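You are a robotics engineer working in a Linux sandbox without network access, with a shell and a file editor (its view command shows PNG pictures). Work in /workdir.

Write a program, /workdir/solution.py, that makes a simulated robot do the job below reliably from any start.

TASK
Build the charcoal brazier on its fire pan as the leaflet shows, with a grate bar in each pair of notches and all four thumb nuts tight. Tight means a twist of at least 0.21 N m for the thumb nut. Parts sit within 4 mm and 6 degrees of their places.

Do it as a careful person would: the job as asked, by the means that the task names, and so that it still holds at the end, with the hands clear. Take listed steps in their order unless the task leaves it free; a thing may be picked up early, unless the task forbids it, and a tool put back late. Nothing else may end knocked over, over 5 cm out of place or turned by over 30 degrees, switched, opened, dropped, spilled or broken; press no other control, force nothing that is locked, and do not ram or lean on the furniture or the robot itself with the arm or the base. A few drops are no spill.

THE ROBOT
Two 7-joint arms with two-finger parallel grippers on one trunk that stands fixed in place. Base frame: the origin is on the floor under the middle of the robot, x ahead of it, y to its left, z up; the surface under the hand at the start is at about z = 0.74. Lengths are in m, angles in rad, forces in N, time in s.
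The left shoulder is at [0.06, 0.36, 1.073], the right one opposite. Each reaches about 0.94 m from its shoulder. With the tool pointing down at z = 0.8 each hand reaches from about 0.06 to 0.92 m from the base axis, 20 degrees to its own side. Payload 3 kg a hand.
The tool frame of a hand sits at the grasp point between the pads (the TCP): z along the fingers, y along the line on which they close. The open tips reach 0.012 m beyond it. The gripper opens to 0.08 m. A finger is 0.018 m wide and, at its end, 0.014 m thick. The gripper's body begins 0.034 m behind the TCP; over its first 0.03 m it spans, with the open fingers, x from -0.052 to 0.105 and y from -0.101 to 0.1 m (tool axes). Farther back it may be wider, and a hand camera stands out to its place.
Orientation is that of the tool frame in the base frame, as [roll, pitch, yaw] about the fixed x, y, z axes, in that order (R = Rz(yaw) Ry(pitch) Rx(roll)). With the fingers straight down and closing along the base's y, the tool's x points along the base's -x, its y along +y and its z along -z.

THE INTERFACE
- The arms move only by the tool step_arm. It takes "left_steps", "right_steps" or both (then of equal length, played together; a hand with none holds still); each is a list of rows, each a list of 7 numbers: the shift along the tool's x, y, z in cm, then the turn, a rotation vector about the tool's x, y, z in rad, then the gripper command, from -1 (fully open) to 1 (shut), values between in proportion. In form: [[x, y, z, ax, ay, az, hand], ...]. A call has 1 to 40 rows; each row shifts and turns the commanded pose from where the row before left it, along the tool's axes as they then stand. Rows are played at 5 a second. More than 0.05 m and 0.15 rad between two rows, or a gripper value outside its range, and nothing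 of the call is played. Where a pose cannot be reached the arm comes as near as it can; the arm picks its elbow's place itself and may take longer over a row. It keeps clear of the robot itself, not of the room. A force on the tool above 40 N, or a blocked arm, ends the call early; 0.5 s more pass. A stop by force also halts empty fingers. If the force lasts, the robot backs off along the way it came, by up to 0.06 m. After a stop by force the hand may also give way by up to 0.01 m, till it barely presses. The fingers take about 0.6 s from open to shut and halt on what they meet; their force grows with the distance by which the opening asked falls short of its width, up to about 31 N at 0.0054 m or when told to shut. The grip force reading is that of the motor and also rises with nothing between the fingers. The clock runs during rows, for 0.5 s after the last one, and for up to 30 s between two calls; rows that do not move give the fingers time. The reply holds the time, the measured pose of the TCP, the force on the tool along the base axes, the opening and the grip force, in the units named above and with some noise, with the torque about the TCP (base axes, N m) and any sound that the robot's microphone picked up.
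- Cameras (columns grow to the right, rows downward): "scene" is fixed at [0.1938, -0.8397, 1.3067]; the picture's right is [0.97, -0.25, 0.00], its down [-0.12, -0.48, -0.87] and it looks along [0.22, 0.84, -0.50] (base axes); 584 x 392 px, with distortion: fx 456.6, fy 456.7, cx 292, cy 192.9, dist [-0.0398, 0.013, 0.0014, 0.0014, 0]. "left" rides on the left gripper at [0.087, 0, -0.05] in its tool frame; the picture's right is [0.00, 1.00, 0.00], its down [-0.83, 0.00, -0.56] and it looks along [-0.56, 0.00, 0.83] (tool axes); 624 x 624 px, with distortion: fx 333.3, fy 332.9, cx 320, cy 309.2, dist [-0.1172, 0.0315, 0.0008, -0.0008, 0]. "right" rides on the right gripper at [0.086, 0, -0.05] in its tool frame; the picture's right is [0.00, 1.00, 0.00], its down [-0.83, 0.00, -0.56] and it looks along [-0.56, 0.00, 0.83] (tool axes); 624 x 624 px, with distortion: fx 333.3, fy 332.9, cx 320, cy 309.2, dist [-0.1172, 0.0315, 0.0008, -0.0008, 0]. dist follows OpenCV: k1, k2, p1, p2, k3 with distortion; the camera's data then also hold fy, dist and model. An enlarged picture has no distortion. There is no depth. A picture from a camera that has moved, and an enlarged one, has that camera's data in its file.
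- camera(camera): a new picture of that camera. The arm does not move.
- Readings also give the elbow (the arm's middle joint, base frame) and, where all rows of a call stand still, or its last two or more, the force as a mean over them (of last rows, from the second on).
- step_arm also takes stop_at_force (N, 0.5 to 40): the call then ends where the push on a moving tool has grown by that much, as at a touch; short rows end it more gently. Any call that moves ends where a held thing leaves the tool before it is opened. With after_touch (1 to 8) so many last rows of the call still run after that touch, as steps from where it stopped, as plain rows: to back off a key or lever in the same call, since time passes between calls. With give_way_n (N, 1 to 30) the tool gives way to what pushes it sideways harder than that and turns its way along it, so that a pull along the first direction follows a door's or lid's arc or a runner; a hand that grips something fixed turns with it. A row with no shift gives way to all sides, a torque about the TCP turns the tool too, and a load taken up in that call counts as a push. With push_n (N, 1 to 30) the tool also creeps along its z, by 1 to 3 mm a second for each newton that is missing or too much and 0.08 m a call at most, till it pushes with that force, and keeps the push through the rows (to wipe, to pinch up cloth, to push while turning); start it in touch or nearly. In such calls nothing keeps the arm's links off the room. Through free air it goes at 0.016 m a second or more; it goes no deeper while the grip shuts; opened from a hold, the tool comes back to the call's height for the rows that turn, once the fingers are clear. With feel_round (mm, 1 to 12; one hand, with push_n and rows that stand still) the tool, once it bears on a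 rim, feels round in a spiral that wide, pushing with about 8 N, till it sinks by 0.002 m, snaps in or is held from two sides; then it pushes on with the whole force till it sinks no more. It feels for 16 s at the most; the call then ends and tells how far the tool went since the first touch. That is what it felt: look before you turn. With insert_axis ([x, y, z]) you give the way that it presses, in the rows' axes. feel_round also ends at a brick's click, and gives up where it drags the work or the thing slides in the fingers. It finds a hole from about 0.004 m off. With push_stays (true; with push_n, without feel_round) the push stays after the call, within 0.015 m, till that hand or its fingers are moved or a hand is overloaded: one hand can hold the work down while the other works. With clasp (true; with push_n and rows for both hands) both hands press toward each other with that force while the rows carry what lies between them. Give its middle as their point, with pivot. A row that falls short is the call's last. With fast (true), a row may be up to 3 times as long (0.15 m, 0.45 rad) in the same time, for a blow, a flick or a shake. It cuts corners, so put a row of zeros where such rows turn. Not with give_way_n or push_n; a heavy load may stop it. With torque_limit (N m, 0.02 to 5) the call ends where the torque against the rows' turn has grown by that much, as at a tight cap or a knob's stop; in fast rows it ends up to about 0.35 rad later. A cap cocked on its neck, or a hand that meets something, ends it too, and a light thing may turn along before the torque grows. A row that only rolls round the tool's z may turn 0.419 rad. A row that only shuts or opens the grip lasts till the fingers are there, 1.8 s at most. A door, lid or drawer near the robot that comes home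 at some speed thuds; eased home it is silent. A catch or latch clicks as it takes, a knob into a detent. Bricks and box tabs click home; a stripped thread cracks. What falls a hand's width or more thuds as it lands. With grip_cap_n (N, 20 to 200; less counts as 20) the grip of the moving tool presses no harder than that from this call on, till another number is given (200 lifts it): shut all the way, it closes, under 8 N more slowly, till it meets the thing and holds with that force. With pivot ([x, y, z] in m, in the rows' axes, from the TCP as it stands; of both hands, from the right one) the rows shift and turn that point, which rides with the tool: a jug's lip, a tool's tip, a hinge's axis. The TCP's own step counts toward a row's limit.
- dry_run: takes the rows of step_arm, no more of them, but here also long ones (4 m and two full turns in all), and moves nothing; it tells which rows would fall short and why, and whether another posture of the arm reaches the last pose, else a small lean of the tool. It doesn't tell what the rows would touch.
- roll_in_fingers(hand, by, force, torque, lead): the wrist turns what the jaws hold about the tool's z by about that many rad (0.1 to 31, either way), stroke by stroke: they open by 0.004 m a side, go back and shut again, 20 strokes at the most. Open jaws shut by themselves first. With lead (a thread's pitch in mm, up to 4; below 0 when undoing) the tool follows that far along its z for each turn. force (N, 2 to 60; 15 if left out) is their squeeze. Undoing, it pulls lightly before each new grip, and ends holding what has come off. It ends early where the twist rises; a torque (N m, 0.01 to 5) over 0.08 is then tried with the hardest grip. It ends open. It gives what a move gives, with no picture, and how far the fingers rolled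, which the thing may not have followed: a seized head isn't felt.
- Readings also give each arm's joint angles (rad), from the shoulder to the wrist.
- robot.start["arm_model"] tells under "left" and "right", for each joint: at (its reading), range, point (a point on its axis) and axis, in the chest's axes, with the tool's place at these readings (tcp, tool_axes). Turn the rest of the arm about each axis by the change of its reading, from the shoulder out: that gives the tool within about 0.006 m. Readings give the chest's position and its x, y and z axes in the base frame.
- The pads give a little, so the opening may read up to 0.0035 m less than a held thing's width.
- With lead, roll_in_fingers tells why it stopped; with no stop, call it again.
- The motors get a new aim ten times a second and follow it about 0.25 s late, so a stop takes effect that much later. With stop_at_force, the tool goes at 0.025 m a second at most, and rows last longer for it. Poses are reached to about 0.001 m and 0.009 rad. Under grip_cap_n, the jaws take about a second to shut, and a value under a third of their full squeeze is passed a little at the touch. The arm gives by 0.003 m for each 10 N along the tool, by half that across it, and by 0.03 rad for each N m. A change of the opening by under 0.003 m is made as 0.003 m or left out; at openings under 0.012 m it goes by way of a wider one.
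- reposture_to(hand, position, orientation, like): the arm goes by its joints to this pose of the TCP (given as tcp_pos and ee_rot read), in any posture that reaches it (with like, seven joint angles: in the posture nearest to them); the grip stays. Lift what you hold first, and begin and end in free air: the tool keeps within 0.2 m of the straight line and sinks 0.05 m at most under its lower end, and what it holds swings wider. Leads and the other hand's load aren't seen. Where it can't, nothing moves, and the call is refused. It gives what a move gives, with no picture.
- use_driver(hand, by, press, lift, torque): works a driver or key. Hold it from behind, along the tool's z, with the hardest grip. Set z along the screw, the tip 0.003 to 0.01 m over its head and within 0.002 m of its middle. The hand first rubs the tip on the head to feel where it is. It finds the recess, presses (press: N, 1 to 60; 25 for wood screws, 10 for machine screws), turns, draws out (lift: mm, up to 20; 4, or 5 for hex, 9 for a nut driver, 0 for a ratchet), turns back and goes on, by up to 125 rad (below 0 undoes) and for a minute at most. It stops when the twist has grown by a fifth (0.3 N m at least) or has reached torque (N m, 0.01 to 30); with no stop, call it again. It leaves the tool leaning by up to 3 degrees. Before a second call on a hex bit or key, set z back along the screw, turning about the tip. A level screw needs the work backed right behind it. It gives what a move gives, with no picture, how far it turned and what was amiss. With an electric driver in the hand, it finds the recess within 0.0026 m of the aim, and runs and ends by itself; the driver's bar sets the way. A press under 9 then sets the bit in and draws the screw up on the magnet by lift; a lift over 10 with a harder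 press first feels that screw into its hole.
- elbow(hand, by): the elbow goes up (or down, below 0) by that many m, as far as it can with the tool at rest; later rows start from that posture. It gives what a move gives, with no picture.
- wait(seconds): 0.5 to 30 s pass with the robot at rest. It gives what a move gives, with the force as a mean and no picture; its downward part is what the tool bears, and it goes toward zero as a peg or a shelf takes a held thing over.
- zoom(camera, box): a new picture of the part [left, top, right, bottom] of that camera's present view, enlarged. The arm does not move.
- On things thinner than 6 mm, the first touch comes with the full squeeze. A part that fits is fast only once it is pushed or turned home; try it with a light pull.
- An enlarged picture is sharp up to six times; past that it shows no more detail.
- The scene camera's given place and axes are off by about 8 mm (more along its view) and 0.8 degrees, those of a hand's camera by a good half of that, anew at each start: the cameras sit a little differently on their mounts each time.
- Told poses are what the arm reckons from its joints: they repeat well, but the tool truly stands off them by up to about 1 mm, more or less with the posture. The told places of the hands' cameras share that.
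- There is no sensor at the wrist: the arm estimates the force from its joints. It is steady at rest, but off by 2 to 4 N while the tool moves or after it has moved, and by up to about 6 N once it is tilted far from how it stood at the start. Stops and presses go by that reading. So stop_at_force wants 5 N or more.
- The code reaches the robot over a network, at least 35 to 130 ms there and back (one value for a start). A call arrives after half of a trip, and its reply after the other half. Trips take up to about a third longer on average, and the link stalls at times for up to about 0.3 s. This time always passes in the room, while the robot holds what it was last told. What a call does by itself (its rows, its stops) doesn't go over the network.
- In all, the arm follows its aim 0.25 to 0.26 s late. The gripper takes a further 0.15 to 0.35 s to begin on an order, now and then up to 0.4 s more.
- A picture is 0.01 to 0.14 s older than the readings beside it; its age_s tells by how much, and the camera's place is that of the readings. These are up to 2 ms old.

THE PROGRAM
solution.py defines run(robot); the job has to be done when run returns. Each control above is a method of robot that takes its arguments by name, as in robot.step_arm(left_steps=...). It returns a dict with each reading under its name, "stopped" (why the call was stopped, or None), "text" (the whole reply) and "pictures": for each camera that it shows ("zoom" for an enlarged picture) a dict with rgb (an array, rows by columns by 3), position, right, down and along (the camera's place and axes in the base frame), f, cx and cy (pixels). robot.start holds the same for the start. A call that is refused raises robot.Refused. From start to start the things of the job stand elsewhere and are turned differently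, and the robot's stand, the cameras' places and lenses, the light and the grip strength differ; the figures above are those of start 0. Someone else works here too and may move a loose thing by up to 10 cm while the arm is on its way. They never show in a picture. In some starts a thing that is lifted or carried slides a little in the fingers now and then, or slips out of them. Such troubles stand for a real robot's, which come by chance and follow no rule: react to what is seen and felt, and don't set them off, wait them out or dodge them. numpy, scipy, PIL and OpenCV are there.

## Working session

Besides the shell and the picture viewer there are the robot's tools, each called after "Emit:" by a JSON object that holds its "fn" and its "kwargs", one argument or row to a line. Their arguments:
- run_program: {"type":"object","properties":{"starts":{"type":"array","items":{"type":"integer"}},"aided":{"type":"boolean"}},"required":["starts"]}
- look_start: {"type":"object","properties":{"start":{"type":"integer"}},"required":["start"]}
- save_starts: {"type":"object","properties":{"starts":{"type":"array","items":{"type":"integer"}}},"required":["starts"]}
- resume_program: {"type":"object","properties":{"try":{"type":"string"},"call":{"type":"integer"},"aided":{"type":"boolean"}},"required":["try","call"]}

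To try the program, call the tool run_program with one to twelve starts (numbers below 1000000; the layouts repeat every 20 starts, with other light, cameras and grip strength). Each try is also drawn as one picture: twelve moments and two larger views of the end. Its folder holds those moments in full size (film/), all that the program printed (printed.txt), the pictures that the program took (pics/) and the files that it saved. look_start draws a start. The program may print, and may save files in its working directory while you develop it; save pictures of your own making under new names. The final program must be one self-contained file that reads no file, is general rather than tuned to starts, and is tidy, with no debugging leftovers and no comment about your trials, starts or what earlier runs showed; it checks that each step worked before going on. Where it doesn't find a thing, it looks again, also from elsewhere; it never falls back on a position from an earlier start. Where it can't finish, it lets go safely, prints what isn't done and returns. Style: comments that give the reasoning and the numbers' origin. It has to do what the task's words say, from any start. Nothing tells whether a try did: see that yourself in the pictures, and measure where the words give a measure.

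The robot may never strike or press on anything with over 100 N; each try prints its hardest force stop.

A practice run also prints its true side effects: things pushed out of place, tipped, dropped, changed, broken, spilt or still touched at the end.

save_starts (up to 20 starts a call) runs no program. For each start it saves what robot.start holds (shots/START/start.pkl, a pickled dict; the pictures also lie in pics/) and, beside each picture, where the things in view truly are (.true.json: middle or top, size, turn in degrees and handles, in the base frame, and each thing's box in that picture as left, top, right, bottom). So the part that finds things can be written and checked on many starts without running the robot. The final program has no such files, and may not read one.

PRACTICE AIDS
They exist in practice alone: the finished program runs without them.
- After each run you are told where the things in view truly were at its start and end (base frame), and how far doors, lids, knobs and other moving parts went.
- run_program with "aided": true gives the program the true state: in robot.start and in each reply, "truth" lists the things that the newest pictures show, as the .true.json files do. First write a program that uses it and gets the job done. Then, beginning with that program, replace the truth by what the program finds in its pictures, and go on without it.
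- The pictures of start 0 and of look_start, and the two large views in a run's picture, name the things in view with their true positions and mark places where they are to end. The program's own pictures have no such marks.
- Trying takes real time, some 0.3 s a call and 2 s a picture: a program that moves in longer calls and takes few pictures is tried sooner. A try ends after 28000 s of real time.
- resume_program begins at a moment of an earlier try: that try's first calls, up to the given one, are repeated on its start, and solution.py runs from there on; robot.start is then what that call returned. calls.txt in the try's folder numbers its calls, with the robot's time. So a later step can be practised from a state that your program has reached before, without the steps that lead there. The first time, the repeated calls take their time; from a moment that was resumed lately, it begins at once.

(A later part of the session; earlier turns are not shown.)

```bash
cd /workdir; sed -n 200,520p src/f_build.py
```

```text
    def calibrate(self):
        """Look at the stud tips from far and near and with the hand turned all ways."""
        arm, pan, sightings = self.arm, self.bench.pan, []
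        arm.errors = np.zeros(14)
        quarter = -arm.sign * np.pi / 2
        stations = [(None, yaw * quarter, tilt) for yaw, tilt in ((0, 0.35), (1, 0.35), (2, 0.35), (1, -0.1), (0, -0.1))]
        stations += [(index, yaw * quarter, 0) for index, yaw in ((0, 0), (1, 1), (3, 2), (2, 1))]
        for index, yaw, tilt in stations:
            if index is None:
                station = viewpoint(pan.at + [0, 0, STUD_TOP], 0.27, yaw, tilt)
            else:
                station = viewpoint(studs_of(pan)[index].at, 0.14, yaw, tilt, up=0.05)
            if arm.radius(station) < 0.32 or not arm.reaches(station):
                continue
            arm.move(station)
            view = arm.look()
            # The camera's given place may be 16 mm off at this range until two stations have corrected it.
            seen = [self.sight_stud(view, i, 16 * MM if len(sightings) < 8 else 8 * MM)
                    for i in (range(4) if index is None else [index])]
            sightings += filter(None, seen)
            if sightings:
                misfit = calibrate(arm, pan, sightings)
        if len(sightings) < 12 or np.median(misfit) > 0.6 * MM:
            raise Trouble(f"the {arm.side} camera could not be calibrated")
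        self.pan_for[arm] = pan.T

    def overview(self, yaw):
        """Four steep pictures that cover the arm's half of the table."""
        arm = self.arm
        arm.asked = OPEN
        return [arm.look() for x, y in ((0.66, 0.15), (0.43, 0.15), (0.43, 0.45), (0.66, 0.45))
                if self.visit(pose(x, 0.06 + arm.sign * y, CRUISE, yaw, 0.33))]

    def prepare(self, again):
        """Find the pan, calibrate both cameras on it and find the parts."""
        if again:
            self.free_hand()
        self.use(self.arms[0])
        self.find_pan()
        views, yaw = [], next(self.glances)
        for arm in self.arms:
            self.use(arm)
            self.calibrate()
            views += self.overview(yaw)
        self.bench.update(views)

    def survey(self):
        views, yaw = [], next(self.glances)
        for arm in sorted(self.arms, key=lambda arm: arm is not self.arm):
            self.use(arm)
            views += self.overview(yaw)
        self.bench.update(views)

    def measure_pan(self, yaw=0.0):
        """The pan is loose, so its studs are sighted anew before each part goes in."""
        arm, pan = self.arm, self.bench.pan
        self.travel(viewpoint(pan.at + [0, 0, STUD_TOP], 0.27, yaw, up=0.28))
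        view = arm.look()
        for reach in (4 * MM, 14 * MM):
            sightings = list(filter(None, (self.sight_stud(view, index, reach) for index in range(4))))
            T, agreeing = place_pan(pan, sightings) if sightings else (pan.T, 0)
            if agreeing >= 3:
                pan.T = self.pan_for[arm] = T
                return
        raise Trouble("the fire pan is no longer where it was")

    def close_views(self, part):
        """Enlarged pictures of a part from two of its corners, since a plate seen along its length
        tells little of its ends and its height."""
        arm, shape, views, sides = self.arm, part.shape, [], []
        stations = [(viewpoint(part.at + [0, 0, shape.half[2]], 0.15 + 0.6 * shape.half[0],
                               yaw_of(part.T) + (side + 0.5) * np.pi / 2, tilt), side, tilt)
                    for side in range(4) for tilt in (0, 0.3)]
        arm.asked = OPEN
        for station, side, _ in sorted(stations, key=lambda entry: arm.strain(entry[0]) + entry[2]):
            if len(views) < 2 and side not in sides and room(hand_boxes(OPEN), station, cloud(self.bench.things())) > 0.02:
                if self.visit(station):
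                    views.append(arm.zoom(arm.look(), apply(part.T, shape.edges[:, :3]), 0.015))
                    sides.append(side)
        return views

    def relocate(self, part, reach, views=None):
        """Measure a resting part again, and see which way up a nut lies; without views, from where the hand stands."""
        shape = part.shape
        freedom = [reach, reach, 0, 0, 0, min(0.15, reach / shape.half[0]) if shape.period else 0]
        if not views:
            views = [self.arm.look()]
            if shape.half[0] < 0.05:
                views = [self.arm.zoom(views[0], apply(part.T, shape.edges[:, :3]), reach)]
            if shape in PLATES:
                freedom[0] = 0
        screens, about = self.bench.things(but=part), pose(*part.at, yaw_of(part.T))
        T, mark, shape = max(((*fit(views, option, part.T, freedom, screens, about), option)
                              for option in ((NUT, UPTURNED) if shape.kind is NUT else (shape,))), key=lambda match: match[1])
        if mark < shape.seen:
            raise Trouble(f"the {part.shape.name} is no longer where it was")
        part.shape, part.T = shape, T

    def measure_held(self):
        """Find out where the part sits in the fingers; returns whether a long one seems to have slid."""
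        arm, held, shape = self.arm, self.arm.held, self.arm.held.shape
        view = arm.look()
        expected = pose(held.at[0], 0, held.at[2])
        if shape.end is None:
            spots = [apply(expected, shape.edges[:, :3])]
        else:
            top = held.at[2] + shape.half[2]
            spots = [apply(expected, shape.end[:, :3]), [[-0.03, 0, top], [0.06, 0, top]]]
        views = [arm.zoom(view, apply(view.hand, points), 8 * MM) for points in spots]
        # A wide search meets more chance matches, so it has to be clearly the better one.
        narrow, wide = (fit_held(views, shape, expected, slide) for slide in (2 * MM, 8 * MM))
        T, mark = wide if wide[1] > narrow[1] + 0.12 else narrow
        if mark < 0.3:
            raise Trouble(f"the {shape.name} sits askew in the fingers")
        slid = False
        if shape.end is not None:
            # The camera judges the near end's height to about 1.2 mm, and a plate's far worse. So a part counts
            # as level, as it was taken, unless it is flat and that end has clearly moved. Lengthwise the
            # camera is about as sure as the place where the part was taken, so a small difference is split.
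            along, _, up = (apply(T, shape.end[:, :3]) - apply(expected, shape.end[:, :3])).mean(axis=0)
            slid = abs(up) > 4 * MM
            if shape in PLATES or not slid:
                along -= np.clip(along / 2, -1.5 * MM, 1.5 * MM)
                T = pose(expected[0, 3] + along, T[1, 3], expected[2, 3], yaw_of(T))
        held.T = T
        return slid

    def inspect(self, place):
        """The part that lies at or near a place, in the pan's frame, or None."""
        shape, goal = place.shape, self.bench.pan.T @ place.T
        views = self.close_views(Thing(shape, goal))
        screens = [thing for thing in self.bench.brazier() if apart(thing.T, goal)[0] > 5 * MM]
        if not views:
            raise Trouble(f"the {shape.name}'s place cannot be looked at")
        turn = min(0.8, 4 * MM / shape.half[0] + (shape is POST)) if shape.period else 0
        fits = [fit(views, shape, goal, [2 * MM, 2 * MM, 2 * MM, 0, 0, turn], screens, step=0.7 * MM)]
        # A part that did not go home stands higher, a long one with one end or with both.
        slope = 12 * MM / shape.half[0] if shape.end is not None else 0
        fits.append(fit(views, shape, shift(goal, [0, 0, 8 * MM]), [4 * MM, 3 * MM, 8 * MM, 0, slope, turn / 2],
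                        screens, step=0.7 * MM))
        T, mark = max(fits, key=lambda pair: pair[1])
        T[2, 3] = max(T[2, 3], goal[2, 3])  # nothing can lie lower than its place
        return Thing(shape, inv(self.bench.pan.T) @ T) if mark > 0.4 else None

    # ------------------------------------------------------------ taking and setting

    def take(self, part, grasp):
        arm, how = self.arm, HANDLING[part.shape]
        self.bench.misses.append((arm, part.T @ grasp, part.at))
        if part.shape in PLATES:
            self.relocate(part, 8 * MM, self.close_views(part))
        arm.asked = how.opening
        self.travel(shift(part.T @ grasp, [0, 0, 0.13]))
        self.relocate(part, 8 * MM)
        arm.move(shift(part.T @ grasp, [0, 0, 0.035]), stride=5 * MM, stop_at_force=10)
        self.relocate(part, 3 * MM)
        arm.approach(arm.levelled(part.T @ grasp), [0.025, 0])
        arm.grip(0)
        if not how.holds(arm.opening):
            arm.grip(how.opening)
            raise Trouble(f"the {part.shape.name} did not come between the fingers")
        arm.held, arm.gripped = Thing(part.shape, inv(arm.T) @ part.T), arm.opening
        self.bench.misses.pop()
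        if part in self.bench.loose:
            self.bench.loose.remove(part)
            self.origin = part.T
            arm.rise(0.025, stride=0.01)
        else:
            arm.rise(how.entry + 0.01, stride=5 * MM)

    def lower(self, seat, entry, start=None):
        """Lower the hand to a seat, slowly where the part enters and where it lands; without a start
        from approach, straight down. Returns how far above the seat it came to rest."""
        arm, rows, last = self.arm, [], start
        if start is None:
            last, seat = arm.T, shift(arm.T, [0, 0, seat[2, 3] - arm.T[2, 3]])
        for height, stride in ((entry - 20 * MM, 1.5 * MM), (5 * MM, 4 * MM), (-3 * MM, 1.5 * MM)):
            target = shift(seat, [0, 0, max(height, -3 * MM)])
            if target[2, 3] < last[2, 3]:
                rows += arm.rows([target], stride, start=last)
                last = target
        arm.play(rows, stop_at_force=7)
        return arm.T[2, 3] - seat[2, 3]

    def feel_home(self, seat, short, near):
        """A bore leaves 0.5 mm of play, so where it has caught on its stud, short of its seat, the hand feels
        round; not near the seat, though, where that would only drag the pan. Returns whether it got there."""
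        for _ in range(3):
            if short > near:
                self.arm.play(self.arm.still(5), push_n=8, feel_round=2)
                short = self.lower(seat, 0)
        return short <= near

    def thread_on(self, seat, entry):
        """Bring a post or a nut down over its stud."""
        start = self.arm.approach(seat, entry + np.array([28, 19, 11, 4]) * MM)
        return self.feel_home(seat, self.lower(seat, entry, start), min(6 * MM, entry / 2))

    def probe(self, seat, entry, sag):
        """Lead a long part in by small steps, since 5 N under one end would pivot it in the fingers
        and only readings at rest are that fine. Returns 0 if it went in, else the way along the hand
        (1 or -1) that leads off the end where it landed."""
        arm = self.arm
        last = arm.approach(seat, entry + sag + np.array([20, 13, 6]) * MM)
        force, torque = arm.force, arm.torque
        for height in np.arange(entry + sag + 4.5 * MM, max(entry - 15 * MM, 4 * MM), -1.5 * MM):
            target = shift(seat, [0, 0, height])
            arm.play(arm.rows([target], 0.01, start=last) + arm.still(2))
            last = target
            # The ends are some 0.11 m from the fingers. In free air the sum below scatters by up to 4 N.
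            push, tipping = (arm.force - force) @ seat[:3, :3], (arm.torque - torque) @ seat[:3, 1] / 0.11
            if push[2] + abs(tipping) > 5.5:
                return 1 if push[0] + tipping > 0 else -1
        return 0

    def slot_in(self, seat, entry):
        """Bring a plate, bar or rail down into its seat. Their lead-ins catch an error of about 2 mm,
        so after a landing the next try lies that far to a side."""
        arm, way = self.arm, 0
        sag = 12 * MM if arm.held.shape in PLATES else 0  # of the 17 mm by which the fingers hold it, unseen
        for along, across in ((0, 0), (1, 0), (-1, 0), (0, 1), (0, -1), (2, 0)):
            aim = seat @ pose(way * along * 1.7 * MM, across * 1.3 * MM)
            landed = self.probe(aim, entry, sag)
            if not landed and arm.held.shape is RAIL:
                # The studs thicken below their threads, 8 mm above the rail's seat.
                return self.feel_home(aim, self.lower(aim, 0), 3 * MM)
            if not landed:
                # The force estimate of a moving arm may stop it for nothing, so it is given a second go.
                return any(self.lower(aim, 0) < sag + 5 * MM for _ in range(2))
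            way = way or landed
            arm.rise(seat[2, 3] + entry + sag + 20 * MM - arm.T[2, 3], stride=5 * MM)
        return False

    def release(self):
        arm = self.arm
        arm.held = None
        arm.grip(arm.opening + 10 * MM)
        arm.rise(0.06, stride=0.02)

    def set_down(self, T):
        """Set the held part on the table, or a plate back in the rack, by touch."""
        arm, shape = self.arm, self.arm.held.shape
        seat = T @ inv(arm.held.T)
        self.travel(shift(seat, [0, 0, 0.06]))
        # The rack's slots are 14 mm deep; a plate that lands beside its slot is tried a little to each side.
        for across in (0, 1.5, -1.5, 0) if shape in PLATES else (0,):
            aim = seat @ pose(0, across * MM)
            if self.lower(aim, 0.04, arm.approach(aim, [0.04])) < 8 * MM:
                break
        self.release()
        self.bench.loose.append(Thing(shape, T))

    def grip_anew(self):
        """Stand a plate that has slid or pivoted in the middle of the pan, which levels it, and grip it again as before."""
        arm, shape = self.arm, self.arm.held.shape
        spot = self.bench.pan.T @ pose(z=PAN_FLOOR + shape.half[2], yaw=np.pi / 2)
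        seat = min((spot @ turn @ inv(arm.held.T) for turn in turns(shape)), key=arm.strain)
        self.travel(shift(seat, [0, 0, 0.04]))
        self.lower(seat, 0.04)
        arm.play(arm.still(8), push_n=8)
        arm.grip(HANDLING[shape].opening)
        arm.approach(seat, [2 * MM, 0])
        arm.grip(0)
        arm.rise(0.025, stride=0.01)

    def set_in(self, goal):
        """Bring the held part to a pose in the pan's frame; it is still held afterwards."""
        arm, shape = self.arm, self.arm.held.shape
        rest = THREAD if shape is NUT else 0
        entry = HANDLING[shape].entry - rest
        insert = self.thread_on if shape in (POST, NUT) else self.slot_in
        for again in (False, True):
            if again:
                self.measure_pan(yaw_of(self.bench.pan.T @ goal))
            pan = self.bench.pan.T
            target = pan @ shift(goal, [0, 0, rest])
            hover = shift(target @ inv(arm.held.T), [0, 0, entry + 0.04])
            # A flat part is measured beside or behind the pan, since it stands out best against the table.
            x, y = goal[:2, 3]
            aside = pan[:3, :2] @ ((0, np.sign(y) * BESIDE[1] - y) if y else (BESIDE[0] - x, 0))
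            if shape in (POST, *PLATES) or not self.visit(shift(hover, aside)):
                self.travel(hover)
            if (self.measure_held() or again) and shape in PLATES:
                self.grip_anew()
                self.travel(hover)
                self.measure_held()
            seat = target @ inv(arm.held.T)
            if room(hand_boxes(arm.opening)[6:], seat, cloud(self.bench.brazier())) < MM:
                raise Trouble(f"the {shape.name} has slid too far in the fingers")
            self.travel(shift(seat, [0, 0, entry + 0.036]))
            if insert(seat, entry):
                return
            arm.rise(seat[2, 3] + entry + 0.01 - arm.T[2, 3], stride=5 * MM)
        raise Trouble(f"the {shape.name} does not go into its place")

    def reach_round(self, place, height):
        """Put the open fingers round a post or a nut that is on its stud, that far above its place.
        Returns whether there is room for that."""
        how = HANDLING[place.shape]
        # A nut is judged as if it stood on its thread, where the fingertips are clear of the rail.
        raised = Thing(place.shape, shift(place.T, [0, 0, THREAD * (place.shape is NUT)]))
        pan = self.bench.pan.T
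        choice = self.choose([Thing(place.shape, pan @ raised.T)], raised)
        if not choice:
            return False
        turn = pose(yaw=yaw_of(inv(pan @ place.T) @ choice[0].T))
        self.measure_pan()
        pick = self.bench.pan.T @ shift(place.T, [0, 0, height]) @ turn @ how.grasp
        self.arm.asked = how.opening + 4 * MM  # so that a twisted post fits in as well
        self.travel(shift(pick, [0, 0, 0.05]))
        self.arm.approach(self.arm.levelled(pick), [0.04, 0.03, 0])
        return True

    # ------------------------------------------------------------ the nuts

    def holds_fast(self):
        """Turn the nut between the fingers with the hardest grip. While it follows, the opening
        stays that of its flats. Once it takes some 0.4 N m, the fingers ride over its corners,
        which lie every 30 degrees and widen the opening by 0.7 mm."""
        arm, openings = self.arm, []
        arm.move(arm.T @ pose(yaw=0.5))
```

```bash
cd /workdir; sed -n 520,820p src/f_build.py
```

```text
        arm.move(arm.T @ pose(yaw=0.5))
        arm.grip(0)
        for _ in range(12):
            openings.append(arm.opening)
            if openings[-1] - min(openings) > 0.45 * MM:
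                break
            arm.play([[0, 0, 0, 0, 0, 0.09, 1]])
        arm.grip(HANDLING[NUT].opening)
        return openings[-1] - min(openings) > 0.45 * MM

    def screw_down(self, height):
        """Run down the nut that is between the fingers, that high above the rail, and tighten it."""
        arm, arm.held = self.arm, None
        to_go = 2 * np.pi * (height + MM) / PITCH
        for _ in range(16):
            reply = arm.roll(np.clip(to_go, 4, 31), TWIST)
            to_go -= reply["fingers rolled"]
            # Rolling takes the hand down faster than the nut, and a fingertip that met the rail would drag the brazier.
            arm.rise(NUT_TOP + max(to_go * PITCH / (2 * np.pi) + 2 * MM, 4 * MM) - arm.told[2, 3])
            if arm.opening < HANDLING[NUT].width or to_go < -20:
                break
            if (reply["stopped"] or to_go < 4) and self.holds_fast():
                return arm.rise(0.04, stride=0.02)
        raise Trouble("the thumb nut does not come tight")

    def turn_over(self):
        """Pass the held nut to the other hand, which takes it from the far side and so has it the other way up.
        The hands meet level and face to face, to one side of the brazier, with their fingers crossed."""
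        how, giver = HANDLING[NUT], self.arm
        taker = next(arm for arm in self.arms if arm is not giver)
        y = self.bench.pan.at[1] - np.copysign(0.25, self.bench.pan.at[1])
        for arm, back in ((giver, 0), (taker, 0.1)):
            grasp = pose(0.5, y, CRUISE, 0, arm.sign * np.pi / 4, -arm.sign * np.pi / 2) @ how.grasp
            arm.swing(grasp @ pose(z=back), [0.3, 0, 0.1, 2.4, 1.85, 1.3, (arm.sign - 1) * np.pi / 4])
        taker.grip(how.opening)
        # Far from the pan the calibration is no better than the told poses.
        taker.move(taker.T @ inv(taker.told) @ grasp, stride=0.01)
        taker.grip(0)
        if how.holds(taker.opening):
            taker.held, taker.gripped = Thing(NUT, inv(how.grasp)), taker.opening
            self.arm, giver.held = taker, None
        idle = taker if self.arm is giver else giver
        idle.grip(how.opening)
        idle.move(idle.T @ pose(z=0.1), stride=0.02)
        idle.park()
        self.arm.unwind()

    # ------------------------------------------------------------ choosing, and making room

    def ways(self, part, place, obstacles):
        """The ways to take a part with room for the hand and to set it in its place: (cost, arm, part,
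        its pose, the place in the pan's frame), the last two turned as suits the wrist."""
        how, pan, found = HANDLING[part.shape], self.bench.pan.T, []
        # Folded up close to its foot, an arm has no room to swing the hand round a nut.
        swing = 1.3 if place.shape is NUT else 1
        for arm in self.arms:
            goal = min((place.T @ turn for turn in turns(part.shape)), key=lambda T: arm.strain(pan @ T @ how.grasp))
            for turn in turns(part.shape):
                pick = part.T @ turn @ how.grasp
                strain = max(arm.strain(pick), swing * arm.strain(pan @ goal @ how.grasp))
                gap = room(hand_boxes(how.opening), pick, obstacles) if strain < 1 else 0
                if gap > 2.5 * MM:
                    cost = strain + 3 * MM / gap + 0.15 * (arm is not self.arm) + 0.15 * self.bench.doubt(arm, pick)
                    found.append((cost, arm, part, part.T @ turn, goal))
        return found

    def choose(self, parts, place):
        """The easiest of these parts and its goal, with the arm for it at work; or None."""
        grasp = HANDLING[place.shape].grasp
        ways = [way for part in parts for way in self.ways(part, place, self.bench.obstacles(part))]
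        # A part that was dropped onto the brazier is in the way of the others, so it goes first.
        for _, arm, part, T, goal in sorted(ways, key=lambda way: way[0] - (way[2].at[2] > TABLE_Z + 0.1))[:12]:
            if self.can_visit(arm, T @ grasp, self.bench.pan.T @ goal @ grasp):
                part.T = T
                return part, goal
        return None

    def free_spots(self, part, grasp, stance, suits):
        """Poses on the table, the nearest and easiest first, where the arm can put a part and that suit."""
        arm, half = self.arm, part.shape.half
        # All but a post will still lie there when the walls are up.
        obstacles = cloud(self.bench.things(but=part, finished=part.shape.kind is not POST))
        spots = [pose(x, y, TABLE_Z, yaw) @ stance for x in np.arange(0.31, 0.72, 0.03)
                 for y in np.arange(*self.bench.ground[:, 1], 0.03) for yaw in np.arange(8) * np.pi / 4]
        for T in sorted(spots, key=lambda T: arm.strain(T @ grasp) + apart(T, part.T)[0]):
            if (arm.strain(T @ grasp) < 0.9 and self.bench.bears(Thing(part.shape, T))
                    and room([np.array([-half, half])], T, obstacles) > 25 * MM
                    and room(hand_boxes(HANDLING[part.shape].opening), T @ grasp, obstacles) > 8 * MM
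                    and arm.wrist_room(T @ grasp, obstacles) > 8 * MM and suits(T, obstacles)):
                yield T

    def shunt(self, part, grasps, stance, suits):
        """Move a part by one of the grasps to a spot that suits, where it is to rest as stance says
        (its pose at the origin). Returns whether there was a way."""
        obstacles, boxes = self.bench.obstacles(part), hand_boxes(HANDLING[part.shape].opening)
        grasps = [grasp for grasp in grasps if room(boxes, part.T @ grasp, obstacles) > 4 * MM]
        for folded, arm in itertools.product((False, True), sorted(self.arms, key=lambda arm: arm.strain(part.T))):
            for grasp in [grasp for grasp in grasps if arm.strain(part.T @ grasp) < 1.15
                          and arm.folded(part.T @ grasp) == folded][:16]:
                if self.can_visit(arm, part.T @ grasp):
                    for spot in itertools.islice(self.free_spots(part, grasp, stance, suits), 8):
                        if self.can_visit(arm, part.T @ grasp, spot @ grasp):
                            self.take(part, grasp)
                            self.set_down(spot)
                            return True
        return False

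    def handy(self, part, place, obstacles):
        return any(way[0] < 1.2 for way in self.ways(part, place, obstacles))

    def bring_out(self, part, place):
        """Move a part that is cramped, or out of the fitting arm's reach, to a better spot."""
        return self.shunt(part, rough_grasps(part.shape), pose(z=part.shape.half[2]),
                          lambda T, obstacles: self.handy(Thing(part.shape, T), place, obstacles))

    def stand_up(self, fallen, place):
        """Stand a fallen post on either end; where the leaning hand has no room, lay it down elsewhere first."""
        for turn in turns(FALLEN):
            fallen.T = fallen.T @ turn
            if self.shunt(fallen, [LEANING], pose(z=POST.half[2]) @ inv(TOPPLED),
                          lambda T, obstacles: self.handy(Thing(POST, T @ TOPPLED), place, obstacles)):
                self.bench.loose[-1] = Thing(POST, self.bench.loose[-1].T @ TOPPLED)
                return True
        leanings = [turn @ LEANING for turn in turns(FALLEN)]
        return self.shunt(fallen, rough_grasps(FALLEN), pose(z=FALLEN.half[2]),
                          lambda T, obstacles: self.has_room(Thing(FALLEN, T), leanings, obstacles, 8 * MM, 0.7))

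    def has_room(self, part, grasps, obstacles, gap, strain=1):
        """Whether one of these grasps leaves the hand that gap, and an arm reaches it with that strain."""
        boxes = hand_boxes(HANDLING[part.shape].opening)
        return any(room(boxes, T, obstacles) > gap and any(arm.strain(T) < strain and arm.wrist_room(T, obstacles) > gap
                                                           for arm in self.arms) for T in part.T @ np.array(grasps))

    def drag(self, part):
        """Where a part lies hard by another or right at an arm's foot, the hand cannot get across it.
        Drag it to where it can; returns whether there was a way."""
        shape, obstacles, judged = part.shape, self.bench.obstacles(part), {}
        gap = min(4 * MM, room(shape.boxes, part.T, obstacles) - MM)

        def graspable(T):
            if cell(T) not in judged:
                judged[cell(T)] = self.has_room(Thing(shape, T), rough_grasps(shape), obstacles, 8 * MM, 0.85)
            return judged[cell(T)]

        for opening, press, steps in presses(shape):
            for arm in sorted(self.arms, key=lambda arm: arm.strain(part.T @ press)):
                def free(T, arm=arm, opening=opening, press=press):
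                    return (arm.strain(T @ press) < 1.3 and arm.wrist_room(T @ press, obstacles) > 5 * MM
                            and room(hand_boxes(opening), T @ press, obstacles) > 3 * MM
                            and room(shape.boxes, T, obstacles) > gap and self.bench.bears(Thing(shape, T)))

                paths = spread(part.T, steps, free) if free(part.T) else []
                path = next((path for path in paths if len(path) > 2 and graspable(path[-1])), None)
                if path and self.can_visit(arm, path[0] @ press, path[-1] @ press):
                    self.stroke(part, opening, [T @ press for T in path])
                    return True
        return False

    def stroke(self, part, opening, path):
        arm, before = self.arm, part.T
        self.bench.misses.append((arm, path[0], part.at))
        arm.asked = max(opening, 30 * MM)
        self.travel(shift(path[0], [0, 0, 0.1]))
        self.relocate(part, 8 * MM)
        # The arm gives by 3 mm for each 10 N, and under 15 N the pads take a part along.
        path = [arm.levelled(shift(part.T @ inv(before) @ T, [0, 0, -4.5 * MM])) for T in path]
        arm.asked = opening
        # A stroke that is cut short still helps; the survey tells how much.
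        arm.play(arm.rows(path, 4 * MM, start=arm.approach(path[0], [0.03, 8 * MM])), stop_at_force=32)
        arm.rise(0.05, stride=0.02)
        self.survey()

    def make_room(self):
        """Move away what the finished walls would keep the hand from."""
        now, then = cloud(self.bench.fixtures()), cloud(self.bench.fixtures(finished=True))
        for part in [part for part in self.bench.loose if part.shape.kind in (BAR, RAIL, NUT) and self.bench.misses_at(part) < 3]:
            plain = [turn @ HANDLING[part.shape].grasp for turn in turns(part.shape)]
            if any(self.has_room(part, grasps, now, gap) and not self.has_room(part, grasps, then, gap)
                   for grasps in (plain, rough_grasps(part.shape)) for gap in (3 * MM, 6 * MM)):
                self.bring_out(part, next(place for place in PLACES if place.shape is part.shape.kind))

    def pick_for(self, place):
        """Choose a loose part for a place, after moving one to where it can be taken if need be."""
        for _ in range(5):
            parts = [part for part in self.bench.loose if part.shape.kind is place.shape and part.shape is not FALLEN]
            choice = self.choose(parts, place)
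            if choice:
                return choice
            fallen = [part for part in self.bench.loose if part.shape is FALLEN]
            if place.shape in PLATES or not (
                    any(self.bring_out(part, place) for part in parts)
                    or any(self.stand_up(part, place) for part in fallen)
                    or any(self.drag(part) for part in parts + fallen)):
                break
        self.bench.misses.clear()  # what has failed before may yet be the only way
        raise Trouble(f"no {place.shape.name} was found that can be taken")

    # ------------------------------------------------------------ the job

    def put_back(self):
        """Return the held part to where it came from or, if this arm cannot, to a free spot."""
        shape, grasp = self.arm.held.shape, inv(self.arm.held.T)
        spots = [self.origin @ turn for turn in turns(shape)]
        if shape not in PLATES:
            spots += itertools.islice(self.free_spots(Thing(shape, self.origin), grasp, pose(z=shape.half[2]),
                                                      lambda T, obstacles: True), 4)
        obstacles, boxes = cloud(self.bench.things()), hand_boxes(HANDLING[shape].opening)
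        self.set_down(next((T for T in spots if room(boxes, T @ grasp, obstacles) > 2 * MM and self.plan(T @ grasp)), self.origin))

    def free_hand(self):
        """Let go, draw the hand up out of the work and go home."""
        arm = self.arm
        if arm.held:
            self.put_back()
        if arm.asked == 0:
            arm.grip(arm.opening + 10 * MM)
        arm.rise(LOW + 0.07 - arm.T[2, 3], stride=0.01)
        arm.unwind()

    def recover(self):
        """Get the hand free and find out anew where everything is."""
        arm = self.arm
        self.free_hand()
        try:
            self.measure_pan()
        except Trouble:
            self.find_pan()
            self.measure_pan()
        self.survey()
        self.use(arm)

    def square_posts(self):
        """A plate that catches may twist the posts on their studs; the shutting fingers turn them back."""
        for place in PLACES[:4]:
            post = self.inspect(place)
            if post and misplacement(post, place)[1] > np.radians(2.5) and self.reach_round(place, 0):
                self.arm.grip(0)
                self.release()

    def fit_part(self, place, stray):
        """Set a part in its place: the stray one that lies there badly, else a loose one."""
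        shape = place.shape
        # Loose posts may stand in the way of this, so it is tried again till the first wall goes up.
        if place in PLACES[:5] and not stray:
            self.make_room()
        if stray and shape is NUT:
            height = max(0, stray.at[2] - place.at[2])
            if not self.reach_round(place, height):
                raise Trouble("the thumb nut cannot be reached on its stud")
            return self.screw_down(height)
        choice = self.choose([Thing(shape, self.bench.pan.T @ stray.T)], place) if stray else self.pick_for(place)
        if not choice:
            raise Trouble(f"the {shape.name} lies badly and cannot be taken again")
        part, goal = choice
        # The pan is measured with the hand turned as it will be, so that most of the arm's errors cancel.
        self.measure_pan(yaw_of(self.bench.pan.T @ goal))
        self.take(part, HANDLING[shape].grasp)
        if part.shape is UPTURNED:
            self.turn_over()
            raise Trouble("the thumb nut lay upside down")
        self.set_in(goal)
        return self.screw_down(THREAD) if shape is NUT else self.release()

    def build_in(self, place, again):
        found = None
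        if again:
            self.recover()
            if place.shape in PLATES:
                self.square_posts()
            found = self.inspect(place)
        if found:
            # The survey may have taken the same part for a loose one.
            middle = apply(self.bench.pan.T, found.at)
            self.bench.loose = [part for part in self.bench.loose if np.linalg.norm(part.at - middle) > 0.02]
        # A nut may look right and yet not be tight.
        if not sits_well(found, place) or place.shape is NUT:
            self.fit_part(place, found)
            found = self.inspect(place)
        if not sits_well(found, place):
            raise Trouble(f"the {place.shape.name} does not sit in its place")
        self.bench.note_built(found, self.origin)

    def withdraw(self, again):
        """Leave the table with empty hands."""
        self.free_hand()
        for arm in self.arms:
            arm.unwind()

    def persist(self, step, *arguments):
        """Do a step, and do it again after a mishap; returns whether it worked out."""
        for attempt in range(TRIES):
            try:
                step(*arguments, again=attempt > 0)
                return True
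            except (Trouble, self.robot.Refused) as trouble:
                print(f"Setback: {trouble}.")
        return False
```

```bash
cd /workdir; cat src/z_dev.py; cat src/z_run1.py; cat off.py; cat tmp/t9.py
```

```text
# ---- development hooks
import re, pickle, time, os, sys, traceback
import warnings; warnings.simplefilter('ignore')
np.set_printoptions(precision=4, suppress=True, linewidth=200)
_gf=[0]; _log=open('dbg.txt','w'); _n=[0]; _B=[None]; _calls=[0]
_p0=print; _odd=set()
def dbg(*a): _p0(f'[{_calls[0]}]',*a,file=_log,flush=True)
def p6(T): return np.r_[T[:3,3]*1000,np.degrees(angles(T))].round(1)
def dump(view): return dict(view.__dict__, arm=view.arm.side, fields={})
_fit=fit
def fit(views,shape,T,freedom,screens=(),about=None,step=MM):
    R,m=_fit(views,shape,T,freedom,screens,about,step)
    who=sys._getframe(1).f_code.co_name
    if who=='<genexpr>': who='relocate'
    quiet=who in ('sight_stud','fit_held')
    if who=='sight_stud' and sys._getframe(2).f_code.co_name!='calibrate': _marks.append(round(m,2))
    if who not in ('search','update','fit_held') and not (who=='sight_stud' and sys._getframe(2).f_code.co_name=='calibrate'):
        _n[0]+=1; A=T if about is None else about
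        if not quiet: dbg(f'  fit#{_n[0]}',who,shape.name,f'{m:.2f}',p6(inv(A)@R@inv(T)@A))
        ims=[]
        for v in views[:3]:
            im=((v.rgb/255.)**0.75*255).astype(np.uint8); e=v.edges_of(shape,R,screens)
            for u,w in v.project(apply(R,e[:,:3])): cv2.circle(im,(int(u*16),int(w*16)),16,(0,255,255),-1,cv2.LINE_AA,4)
            ims.append(im)
        cv2.imwrite(f'fit{_n[0]:03d}.jpg',np.hstack(ims)[:,:,::-1])
        if m<0.6 or who=='inspect': pickle.dump(([dump(v) for v in views],shape.name,T,freedom,[(s.shape.name,s.T) for s in screens],about,step,R,m),open(f'fit{_n[0]:03d}.pkl','wb'))
    return R,m
class Spy:
    def __init__(s,r): s.r=r; s.start=r.start; s.Refused=r.Refused
    def __getattr__(s,k):
        f=getattr(s.r,k)
        def g(**kw):
            r=f(**kw); _calls[0]+=1
            if k=='step_arm' and _B[0] and _B[0].arm: _gf[0]=r.get(_B[0].arm.side+'_grasp_force')
            if k=='dry_run':
                if 'every row' not in r['text']: dbg('  dry',sys._getframe(4).f_code.co_name,re.sub(r' hand would fall short| \(1 is at the shoulder\)','',r['text'])[:130])
            elif k not in ('camera','zoom'):
                a=_B[0].arm.side if _B[0] and _B[0].arm else 'left'
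                if (r['stopped'] and 'changed by as much' not in r['stopped']) or k not in ('step_arm','wait','reposture_to') or 'push_n' in kw or 'sound' in r['text'] or 'short' in r['text'] or 'leant' in r['text'] or 'heard' in r['text']:
                    t=' '.join(l for l in r['text'].split('\n') if not l.startswith(('left_','right_','chest','time_s')))
                    t=re.sub(r'(left|right) joints allow a turn[^\]]*\]','',t).replace("the force on the tool changed by as much as was asked; the commanded pose now lies on the row's line, as far along as the tool got",'FORCE')
                    dbg('  ',k,a,'p',np.array(r[a+'_tcp_pos']),'F',r[a+'_contact_force'],'w',r[a+'_width'],'|',t[:330])
            if r.get('truth') and k=='camera':
                _B[0].truth=r['truth']; a=_B[0].arm
                for t in r['truth']:
                    key=(t['name'],*np.round(t['centre'],2))
                    if t.get('tilt') is not None and 3<t['tilt']%90<87 and not (a and a.held) and 'leaflet' not in t['name'] and key not in _odd: _odd.add(key); dbg('  ODD',t['name'],t['centre'],t['yaw'],t['tilt'])
                if a and a.held:
                    c=[t for t in r['truth'] if t['name'].split()[-1]==a.held.shape.name.split()[-1] and np.linalg.norm(t['centre']-a.T[:3,3])<0.08]
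                    if c: dbg('  true in hand',(apply(inv(a.told),c[0]['centre'])*1000).round(1),'tilt',c[0].get('tilt'))
            return r
        return g
def traced(cls,name,after=None):
    f=getattr(cls,name)
    def g(s,*a,**k):
        t0=time.process_time()
        try: r=f(s,*a,**k)
        except Trouble as e: dbg(name,'TROUBLE',e); raise
        dbg(name,*(after(s,r,*a) if after else ()),f'{time.process_time()-t0:.0f}s')
        return r
    setattr(cls,name,g)
traced(Builder,'calibrate',lambda s,r:(s.arm.side,p6(s.bench.pan.T),(s.arm.errors*1000).round(1)))
traced(Bench,'update',lambda s,r,v:([(t.shape.name[:7],*(t.at[:2]*1000).round().astype(int).tolist()) for t in s.loose],))
traced(Builder,'take',lambda s,r,p,g:(s.arm.side,p.shape.name,p6(p.T)[[0,1,3]],'w',s.arm.opening,'g',_gf[0],'F',s.arm.force,'q',s.arm.joints.round(1)))
_off=[]
def _lo(s,r,*a):
    o=list(_off); _off.clear(); return (round(r*1000,1),o,p6(inv(a[0])@s.arm.T),s.arm.force)
traced(Builder,'lower',_lo)
traced(Builder,'inspect',lambda s,r,*a:(r and p6(inv(a[0].T)@r.T),))
traced(Builder,'holds_fast',lambda s,r,*a:(r,))
traced(Builder,'shunt',lambda s,r,*a:(r,a[0].shape.name,p6(a[0].T)))
traced(Builder,'grip_anew')
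traced(Builder,'drag',lambda s,r,*a:(r,p6(a[0].T)))
traced(Builder,'stroke',lambda s,r,*a:(a[1],p6(a[2][0]),p6(a[2][-1])))
traced(Builder,'set_down',lambda s,r,*a:(p6(a[0]),))
traced(Builder,'set_in')
traced(Builder,'probe',lambda s,r,*a:(r,round((s.arm.T[2,3]-a[0][2,3])*1000,1),s.arm.force))
traced(Builder,'stand_up',lambda s,r,*a:(r,p6(a[0].T)))
traced(Builder,'reach_round',lambda s,r,*a:(r,))
traced(Arm,'unwind',lambda s,r:(s.side,))
traced(Builder,'pick_for')
traced(Builder,'turn_over',lambda s,r,*a:(s.arm.side,s.arm.opening))
traced(Builder,'detours',lambda s,r,*a:([[(T[:2,3]*1000).round().tolist() for T in w] for w in r[:1]],len(r)))
traced(Builder,'find_pan',lambda s,r,*a:(p6(s.bench.pan.T),))

_rows=Arm.rows
def rows(s,targets,*a,**k):
    s.aim=targets[-1]; return _rows(s,targets,*a,**k)
Arm.rows=rows
_play=Arm.play
def play(s,rows,**o):
    r=_play(s,rows,**o)
    if VERBOSE and s.held and sys._getframe(2).f_code.co_name=='approach': _off.append(p6(inv(s.aim)@s.T)[:2].tolist())
    return r
Arm.play=play
VERBOSE=False
SHAPES={x.name:x for x in (POST,WIND,SIDE,BAR,RAIL,NUT,STUD,PAN,RACK,LEAFLET,FALLEN,UPTURNED)}
def _th(t): return None if t is None else (t.shape.name,t.T)
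def _un(t): return None if t is None else Thing(SHAPES[t[0]],t[1])
def checkpoint(b):
    e=b.bench
    pickle.dump(dict(start={k:b.robot.start[k] for k in ('arm_model','chest position')},arms=[(a.errors,a.asked,b.pan_for.get(a)) for a in b.arms],arm=b.arms.index(b.arm),
      ground=e.ground,bench=([_th(t) for t in (e.pan,e.leaflet,e.rack)],[_th(t) for t in e.loose],[_th(t) for t in e.built],[i for i,x in enumerate(SLOTS) if any(x is y for y in e.slots)])),open(f'ck{_calls[0]}.pkl','wb'))
    dbg('checkpoint',len(e.built))
def resumed(robot):
    folder,call,*real=open('/workdir/resume.txt').read().replace('recover','').split(); _calls[0]=int((real or [call])[0])
    d=pickle.load(open(f'/workdir/runs/{folder}/ck{call}.pkl','rb'))
    spy=Spy(robot); spy.start={**robot.start,**d['start']}
    b=Builder(spy); _B[0]=b
    for a,(er,asked,pan) in zip(b.arms,d['arms']): a.errors,a.asked,b.pan_for[a]=er,asked,pan
    b.arm=b.arms[d['arm']]; e=b.bench; x,l,bu,sl=d['bench']
    e.pan,e.leaflet,e.rack=[_un(t) for t in x]; e.loose=[_un(t) for t in l]; e.built=[_un(t) for t in bu]; e.slots=[SLOTS[i] for i in sl]
    P=np.vstack([apply(t.T,t.shape.skin)[:,:2] for t in e.loose+[e.pan]]); e.ground=d.get('ground',np.array([P.min(0),P.max(0)]))
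    return b
def begin(robot):
    if robot.start['time_s']>1: return resumed(robot)
    b=Builder(Spy(robot)); _B[0]=b; b.persist(b.prepare); b.arm.read(b.robot.wait(seconds=0.5)); checkpoint(b); return b

_marks=[]
def _pm(s,r,*a):
    m=list(_marks); _marks.clear(); return (p6(s.bench.pan.T)[[0,1,3]],m,f'#{_n[0]}')
traced(Builder,'measure_pan',_pm)
_fh=fit_held
def fit_held(views,shape,T,slide):
    R,m=_fh(views,shape,T,slide); _n[0]+=1
    dbg(f'  fit#{_n[0]} held',f'{m:.2f}',p6(T)[[0,2]],'->',p6(R))
    ims=[]
    for v in views:
        im=((v.rgb/255.)**0.75*255).astype(np.uint8); e=v.edges_of(shape,v.hand@R)
        for u,w in v.project(apply(v.hand@R,e[:,:3])): cv2.circle(im,(int(u*16),int(w*16)),16,(0,255,255),-1,cv2.LINE_AA,4)
        ims.append(im)
    cv2.imwrite(f'fit{_n[0]:03d}.jpg',np.hstack(ims)[:,:,::-1])
    pickle.dump(([dump(v) for v in views],shape.name,T,slide,[],None,None,R,m),open(f'fit{_n[0]:03d}.pkl','wb'))
    return R,m

_grip=Arm.grip
def grip(s,o):
    r=_grip(s,o); return r
_print=print
def print(*a,**k):
    if 'file' not in k: dbg('PRINT',*a)
    _print(*a,**k)
def run(robot):
    try:
        b=begin(robot)
        if robot.start['time_s']>1 and 'recover' in open('/workdir/resume.txt').read(): b.recover()
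        for place in PLACES[len(b.bench.built):STOP]:
            if not b.persist(b.build_in,place): print('FAILED'); break
            b.arm.read(b.robot.wait(seconds=0.5)); checkpoint(b)
        b.persist(b.withdraw); print('END',len(b.bench.built))
    except Exception: print(traceback.format_exc()[-900:])
STOP=18
from dev import *
import time
class R:
    Refused=Exception
    def __init__(s,n): s.start=pickle.load(open(f'shots/{n}/start.pkl','rb'))
def mk(run,ck,n):
    b=Builder(R(n)); b.bench,_=loadck(run,ck); e=b.bench
    P=np.vstack([apply(t.T,t.shape.skin)[:,:2] for t in e.loose+[e.pan]]); e.ground=np.array([P.min(0),P.max(0)])
    def cv(arm,*sp): b.arm=arm; return all(arm.radius(T)>0.2 and arm.radius(T)<0.83 and not arm.crowds(T) for T in sp)
    b.can_visit=cv
    b.take=lambda p,g:(print('   take',b.arm.side,p.shape.name,p6(p.T),p6(g)),e.loose.remove(p),setattr(b,'sh',p.shape))
    b.set_down=lambda T:(print('   set',p6(T)),e.loose.append(Thing(b.sh,T)))
    b.stroke=lambda p,o,path:print('   stroke',b.arm.side,p6(p.T),p6(path[0]),p6(path[-1]))
    return b
if __name__=='__main__':
  for n,ck in ((0,132),(1,136),(3,136),(4,121),(6,136),(11,132),(13,136),(14,136)):
    b=mk(f'026_start{n}',ck,n); t=time.time(); print(n,b.bench.ground.ravel(),b.bench.pan.at); b.make_room(); print('  t',round(time.time()-t,1))
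import sys,os; sys.path.insert(0,'/workdir')
from off import *
first={}
for run in sorted(os.listdir('runs')):
    if run[:3] in ('026','030','032','035'):
        cks=sorted(int(x[2:-4]) for x in os.listdir('runs/'+run) if x.startswith('ck'))
        if cks and len(pickle.load(open(f'runs/{run}/ck{cks[0]}.pkl','rb'))['bench'][2])==0: first[int(run[9:])%20]=(run,cks[0])
RMIN=float(sys.argv[2])
for s,(run,ck) in sorted(first.items()):
    if s not in eval(sys.argv[1]): continue
    b=mk(run,ck,s); e=b.bench; log=[]; t=time.time()
    def cv(arm,*sp):
        ob=cloud(e.things()); ok=all(RMIN<arm.radius(T)<0.82 and not arm.crowds(T) and arm.wrist_room(T,ob)>5*MM for T in sp)
        if ok: b.arm=arm
        return ok
    b.can_visit=cv
    def st(p,o,path): log.append(f'DRAG({p.shape.name[:7]} {p.at[0]*1000:.0f},{p.at[1]*1000:.0f})'); p.T=path[-1]@inv(path[0])@p.T
    b.stroke=st; b.take=lambda p,g:(log.append(f'{b.arm.side[0]}:{p.shape.name[:7]}({p.at[0]*1000:.0f},{p.at[1]*1000:.0f} r{b.arm.radius(p.T@g)*1000:.0f})'),e.loose.remove(p),setattr(b,'sh',p.shape)); b.set_down=lambda T:e.loose.append(Thing(b.sh,T))
    for place in PLACES:
        if place in PLACES[:5]: b.make_room()
        try: part,goal=b.pick_for(place)
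        except Trouble as x: log.append('FAIL '+place.shape.name); continue
        r=b.arm.radius(part.T@HANDLING[part.shape].grasp)
        if r<0.3: log.append(f'near:{part.shape.name[:7]} r{r*1000:.0f}')
        e.loose.remove(part); e.built.append(place)
    print(s,len(e.loose),' '.join(log),f'{time.time()-t:.0f}s',flush=True)
```

```bash
cd /workdir; grep -n "grate bar\|Setback\|shunt\|drag\|stroke\|bring_out" runs/040_start204/dbg.txt | sed 's/  */ /g' | cut -c1-200 | sed -n 1,70p
```

```text
17:[125] shunt False thumb nut [557.1 14.7 747. 0. 0. 0. ] 0s
33:[169] shunt False thumb nut [557.1 14.7 747. 0. 0. 0. ] 0s
51:[215] shunt False thumb nut [557.1 14.7 747. 0. 0. 0. ] 0s
148:[597] fit#98 relocate grate bar 0.72 [-1. 0.4 0. 0.1 0. 0. ]
149:[599] fit#99 relocate grate bar 0.73 [ 0.1 0.1 0. -0. 0. 0. ]
150:[603] take left grate bar [380.7 437.8 -87.1] w 0.0097 g 35.9 F [ 0.4 0. -3.2] q [ 0.1 0.2 -0.3 2.8 0.7 0.1 -2.4] 0s
159:[634] fit#102 inspect grate bar 0.83 [-1.1 -0.3 -0.6 -0.1 0. 0. ]
160:[634] fit#103 inspect grate bar 0.83 [-1.1 -0.3 -8.6 -0.1 -0. 0. ]
165:[646] fit#108 relocate grate bar 0.75 [-1.3 0. 0. 0.1 0. 0. ]
166:[648] fit#109 relocate grate bar 0.83 [ 0.6 0.2 0. -0. 0. 0. ]
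167:[652] take left grate bar [336.1 467.9 -88.4] w 0.0097 g 36.3 F [ 1.9 0. -2.2] q [ 0.2 0.2 -0.4 2.9 1. 0.1 -2.8] 0s
176:[683] fit#112 inspect grate bar 0.79 [ 0.5 -0.4 0.4 0.1 0. 0. ]
177:[683] fit#113 inspect grate bar 0.80 [ 0.3 -0.4 -7.7 0.1 -0.1 -0. ]
182:[695] fit#118 relocate grate bar 0.80 [-0.7 0.3 0. -0. 0. 0. ]
183:[697] fit#119 relocate grate bar 0.73 [0.6 0.3 0. 0. 0. 0. ]
184:[701] take left grate bar [282.7 477.4 -88.5] w 0.0097 g 36.0 F [ 1.8 -0.7 -2.4] q [-1.9 -1. 1.9 2.9 1.7 1. -3.2] 0s
193:[732] fit#122 inspect grate bar 0.85 [-0.1 -0.9 -0.2 0.2 0. 0. ]
194:[732] fit#123 inspect grate bar 0.85 [-0.2 -0.9 -8.3 0.2 -0.1 -0. ]
197:[733] shunt False grate bar [223.9 328.2 748. 94.4 0. 0. ] 0s
199:[736] dry drag left: row 4, 5, 6, 7, 8 (row 4: joint 2, 4 at its end; short by 0.05 m and 0.0 rad; another posture of the arm reaches the last po
200:[737] dry drag left: row 5, 6, 7, 8, 12 (row 5: joint 2, 4 at its end; short by 0.044 m and 0.14 rad; another posture of the arm reaches the last
201:[738] dry drag left: row 4, 5, 6, 7, 8 (row 4: joint 2, 4 at its end; short by 0.04 m and 0.035 rad; another posture of the arm reaches the last 
202:[739] dry drag left: row 5, 6, 7, 8 (row 5: joint 2, 4 at its end; short by 0.048 m and 0.122 rad; another posture of the arm reaches the last po
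203:[740] dry drag left: row 4, 5, 6, 7, 8 (row 4: joint 2, 4 at its end; short by 0.074 m and 0.314 rad; another posture of the arm reaches the last
204:[741] dry drag left: row 7, 8, 9, 10, 11 (row 7: joint 2, 4 at its end; short by 0.075 m and 0.489 rad; another posture of the arm reaches the la
205:[742] dry drag left: row 6, 7, 8, 9, 10, 11, 12, 13, 14, 15, 16, 17, 18, 19 (row 6: the arm would meet the robot's body; short by 0.055 m and 0.4
206:[743] dry drag left: row 7, 8, 9, 10, 11, 18, 19, 20, 21, 22 (row 7: the arm would meet the robot's body; short by 0.075 m and 0.454 rad; another
207:[744] dry drag left: row 4, 5, 6, 7, 8 (row 4: joint 2, 4 at its end; short by 0.126 m and 0.506 rad; another posture of the arm reaches the last
208:[745] dry drag left: row 5, 6, 7, 8, 9 (row 5: joint 2, 4 at its end; short by 0.129 m and 0.262 rad; another posture of the arm reaches the last
209:[746] dry drag left: row 4, 5, 6, 7, 8, 9 (row 4: joint 2, 4 at its end; short by 0.094 m and 0.087 rad; another posture of the arm reaches the l
210:[747] dry drag left: row 5, 6, 7, 8, 9, 12 (row 5: joint 4 at its end; short by 0.09 m and 0.297 rad; another posture of the arm reaches the last
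211:[751] fit#124 relocate grate bar 0.62 [ 6.6 -0.2 0. 0.1 0. 0. ]
213:[752] stroke TROUBLE the left arm could not reach where it was sent
214:[752] drag TROUBLE the left arm could not reach where it was sent
216:[752] PRINT Setback: the left arm could not reach where it was sent.
223:[798] fit#129 inspect grate bar 0.08 [ 1.3 -0. 0.3 0.9 0. 0. ]
224:[798] fit#130 inspect grate bar 0.11 [-2.8 -2.3 -0. -0.9 -3.6 0. ]
226:[798] shunt False grate bar [224.2 328.3 748. 94.3 0. 0. ] 0s
228:[802] dry drag right: row 6, 7, 8, 9, 10, 11, 12 (row 6: the arm is stretched; short by 0.021 m and 0.087 rad; no clear posture reaches the last 
229:[803] dry drag right: row 7, 8, 9, 10, 18, 19, 20 (row 7: the arm is stretched; short by 0.022 m and 0.07 rad; no clear posture reaches the last 
230:[804] dry drag right: row 4, 5, 6, 7, 8, 9, 10, 11, 12 (row 4: the arm is stretched; short by 0.024 m and 0.052 rad; no clear posture reaches the
231:[805] dry drag right: row 6, 7, 8, 9, 10, 16, 17, 18, 19 (row 6: the arm is stretched; short by 0.025 m and 0.035 rad; no clear posture reaches t
232:[805] drag False [224.2 328.3 748. 94.3 0. 0. ] 50s
233:[805] pick_for TROUBLE no grate bar was found that can be taken
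234:[805] PRINT Setback: no grate bar was found that can be taken.
240:[849] fit#135 inspect grate bar 0.10 [-1.7 1.3 1.3 -0.8 0. 0. ]
241:[849] fit#136 inspect grate bar 0.12 [ -5.6 2.6 -11.8 0. 2.4 0. ]
243:[849] shunt False grate bar [223.4 329. 748. 94.4 0. 0. ] 0s
245:[853] dry drag left: row 4, 5, 6, 7, 8 (row 4: joint 2, 4 at its end; short by 0.051 m and 0.0 rad; another posture of the arm reaches the last p
246:[854] dry drag left: row 5, 6, 7, 8, 12 (row 5: joint 2, 4 at its end; short by 0.045 m and 0.14 rad; another posture of the arm reaches the last
247:[855] dry drag left: row 4, 5, 6, 7, 8 (row 4: joint 2, 4 at its end; short by 0.04 m and 0.035 rad; another posture of the arm reaches the last 
248:[856] dry drag left: row 5, 6, 7, 8 (row 5: joint 2, 4 at its end; short by 0.048 m and 0.122 rad; another posture of the arm reaches the last po
249:[857] dry drag left: row 4, 5, 6, 7, 8 (row 4: joint 2, 4 at its end; short by 0.074 m and 0.314 rad; another posture of the arm reaches the last
250:[858] dry drag left: row 7, 8, 9, 10, 11 (row 7: joint 2, 4 at its end; short by 0.076 m and 0.489 rad; another posture of the arm reaches the la
251:[859] dry drag left: row 6, 7, 8, 9, 10, 11, 12, 13, 14, 15, 16, 17, 18, 19 (row 6: the arm would meet the robot's body; short by 0.055 m and 0.4
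252:[860] dry drag left: row 7, 8, 9, 10, 11, 18, 19, 20, 21, 22 (row 7: the arm would meet the robot's body; short by 0.075 m and 0.454 rad; another
253:[861] dry drag left: row 4, 5, 6, 7, 8 (row 4: joint 2, 4 at its end; short by 0.127 m and 0.506 rad; another posture of the arm reaches the last
254:[862] dry drag left: row 5, 6, 7, 8, 9 (row 5: joint 2, 4 at its end; short by 0.129 m and 0.262 rad; another posture of the arm reaches the last
255:[863] dry drag left: row 4, 5, 6, 7, 8, 9 (row 4: joint 2, 4 at its end; short by 0.095 m and 0.087 rad; another posture of the arm reaches the l
256:[864] dry drag left: row 5, 6, 7, 8, 9, 12 (row 5: joint 4 at its end; short by 0.09 m and 0.297 rad; another posture of the arm reaches the last
257:[868] fit#137 relocate grate bar 0.70 [-0.1 -0.9 0. 0. 0. 0. ]
259:[869] stroke TROUBLE the left arm could not reach where it was sent
260:[869] drag TROUBLE the left arm could not reach where it was sent
262:[869] PRINT Setback: the left arm could not reach where it was sent.
270:[915] fit#142 inspect grate bar 0.07 [1.7 0. 1.8 0.9 0. 0. ]
271:[915] fit#143 inspect grate bar 0.13 [-7.7 -1.9 -0.6 -0.1 -2.9 0. ]
273:[915] shunt False grate bar [223.8 328.4 748. 94.4 0. 0. ] 0s
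275:[919] dry drag right: row 6, 7, 8, 9, 10, 11, 12 (row 6: the arm is stretched; short by 0.023 m and 0.105 rad; no clear posture reaches the last 
276:[920] dry drag right: row 7, 8, 9, 10, 18, 19, 20 (row 7: the arm is stretched; short by 0.024 m and 0.087 rad; no clear posture reaches the last
277:[921] dry drag right: row 4, 5, 6, 7, 8, 9, 10, 11, 12 (row 4: the arm is stretched; short by 0.027 m and 0.052 rad; no clear posture reaches the
```

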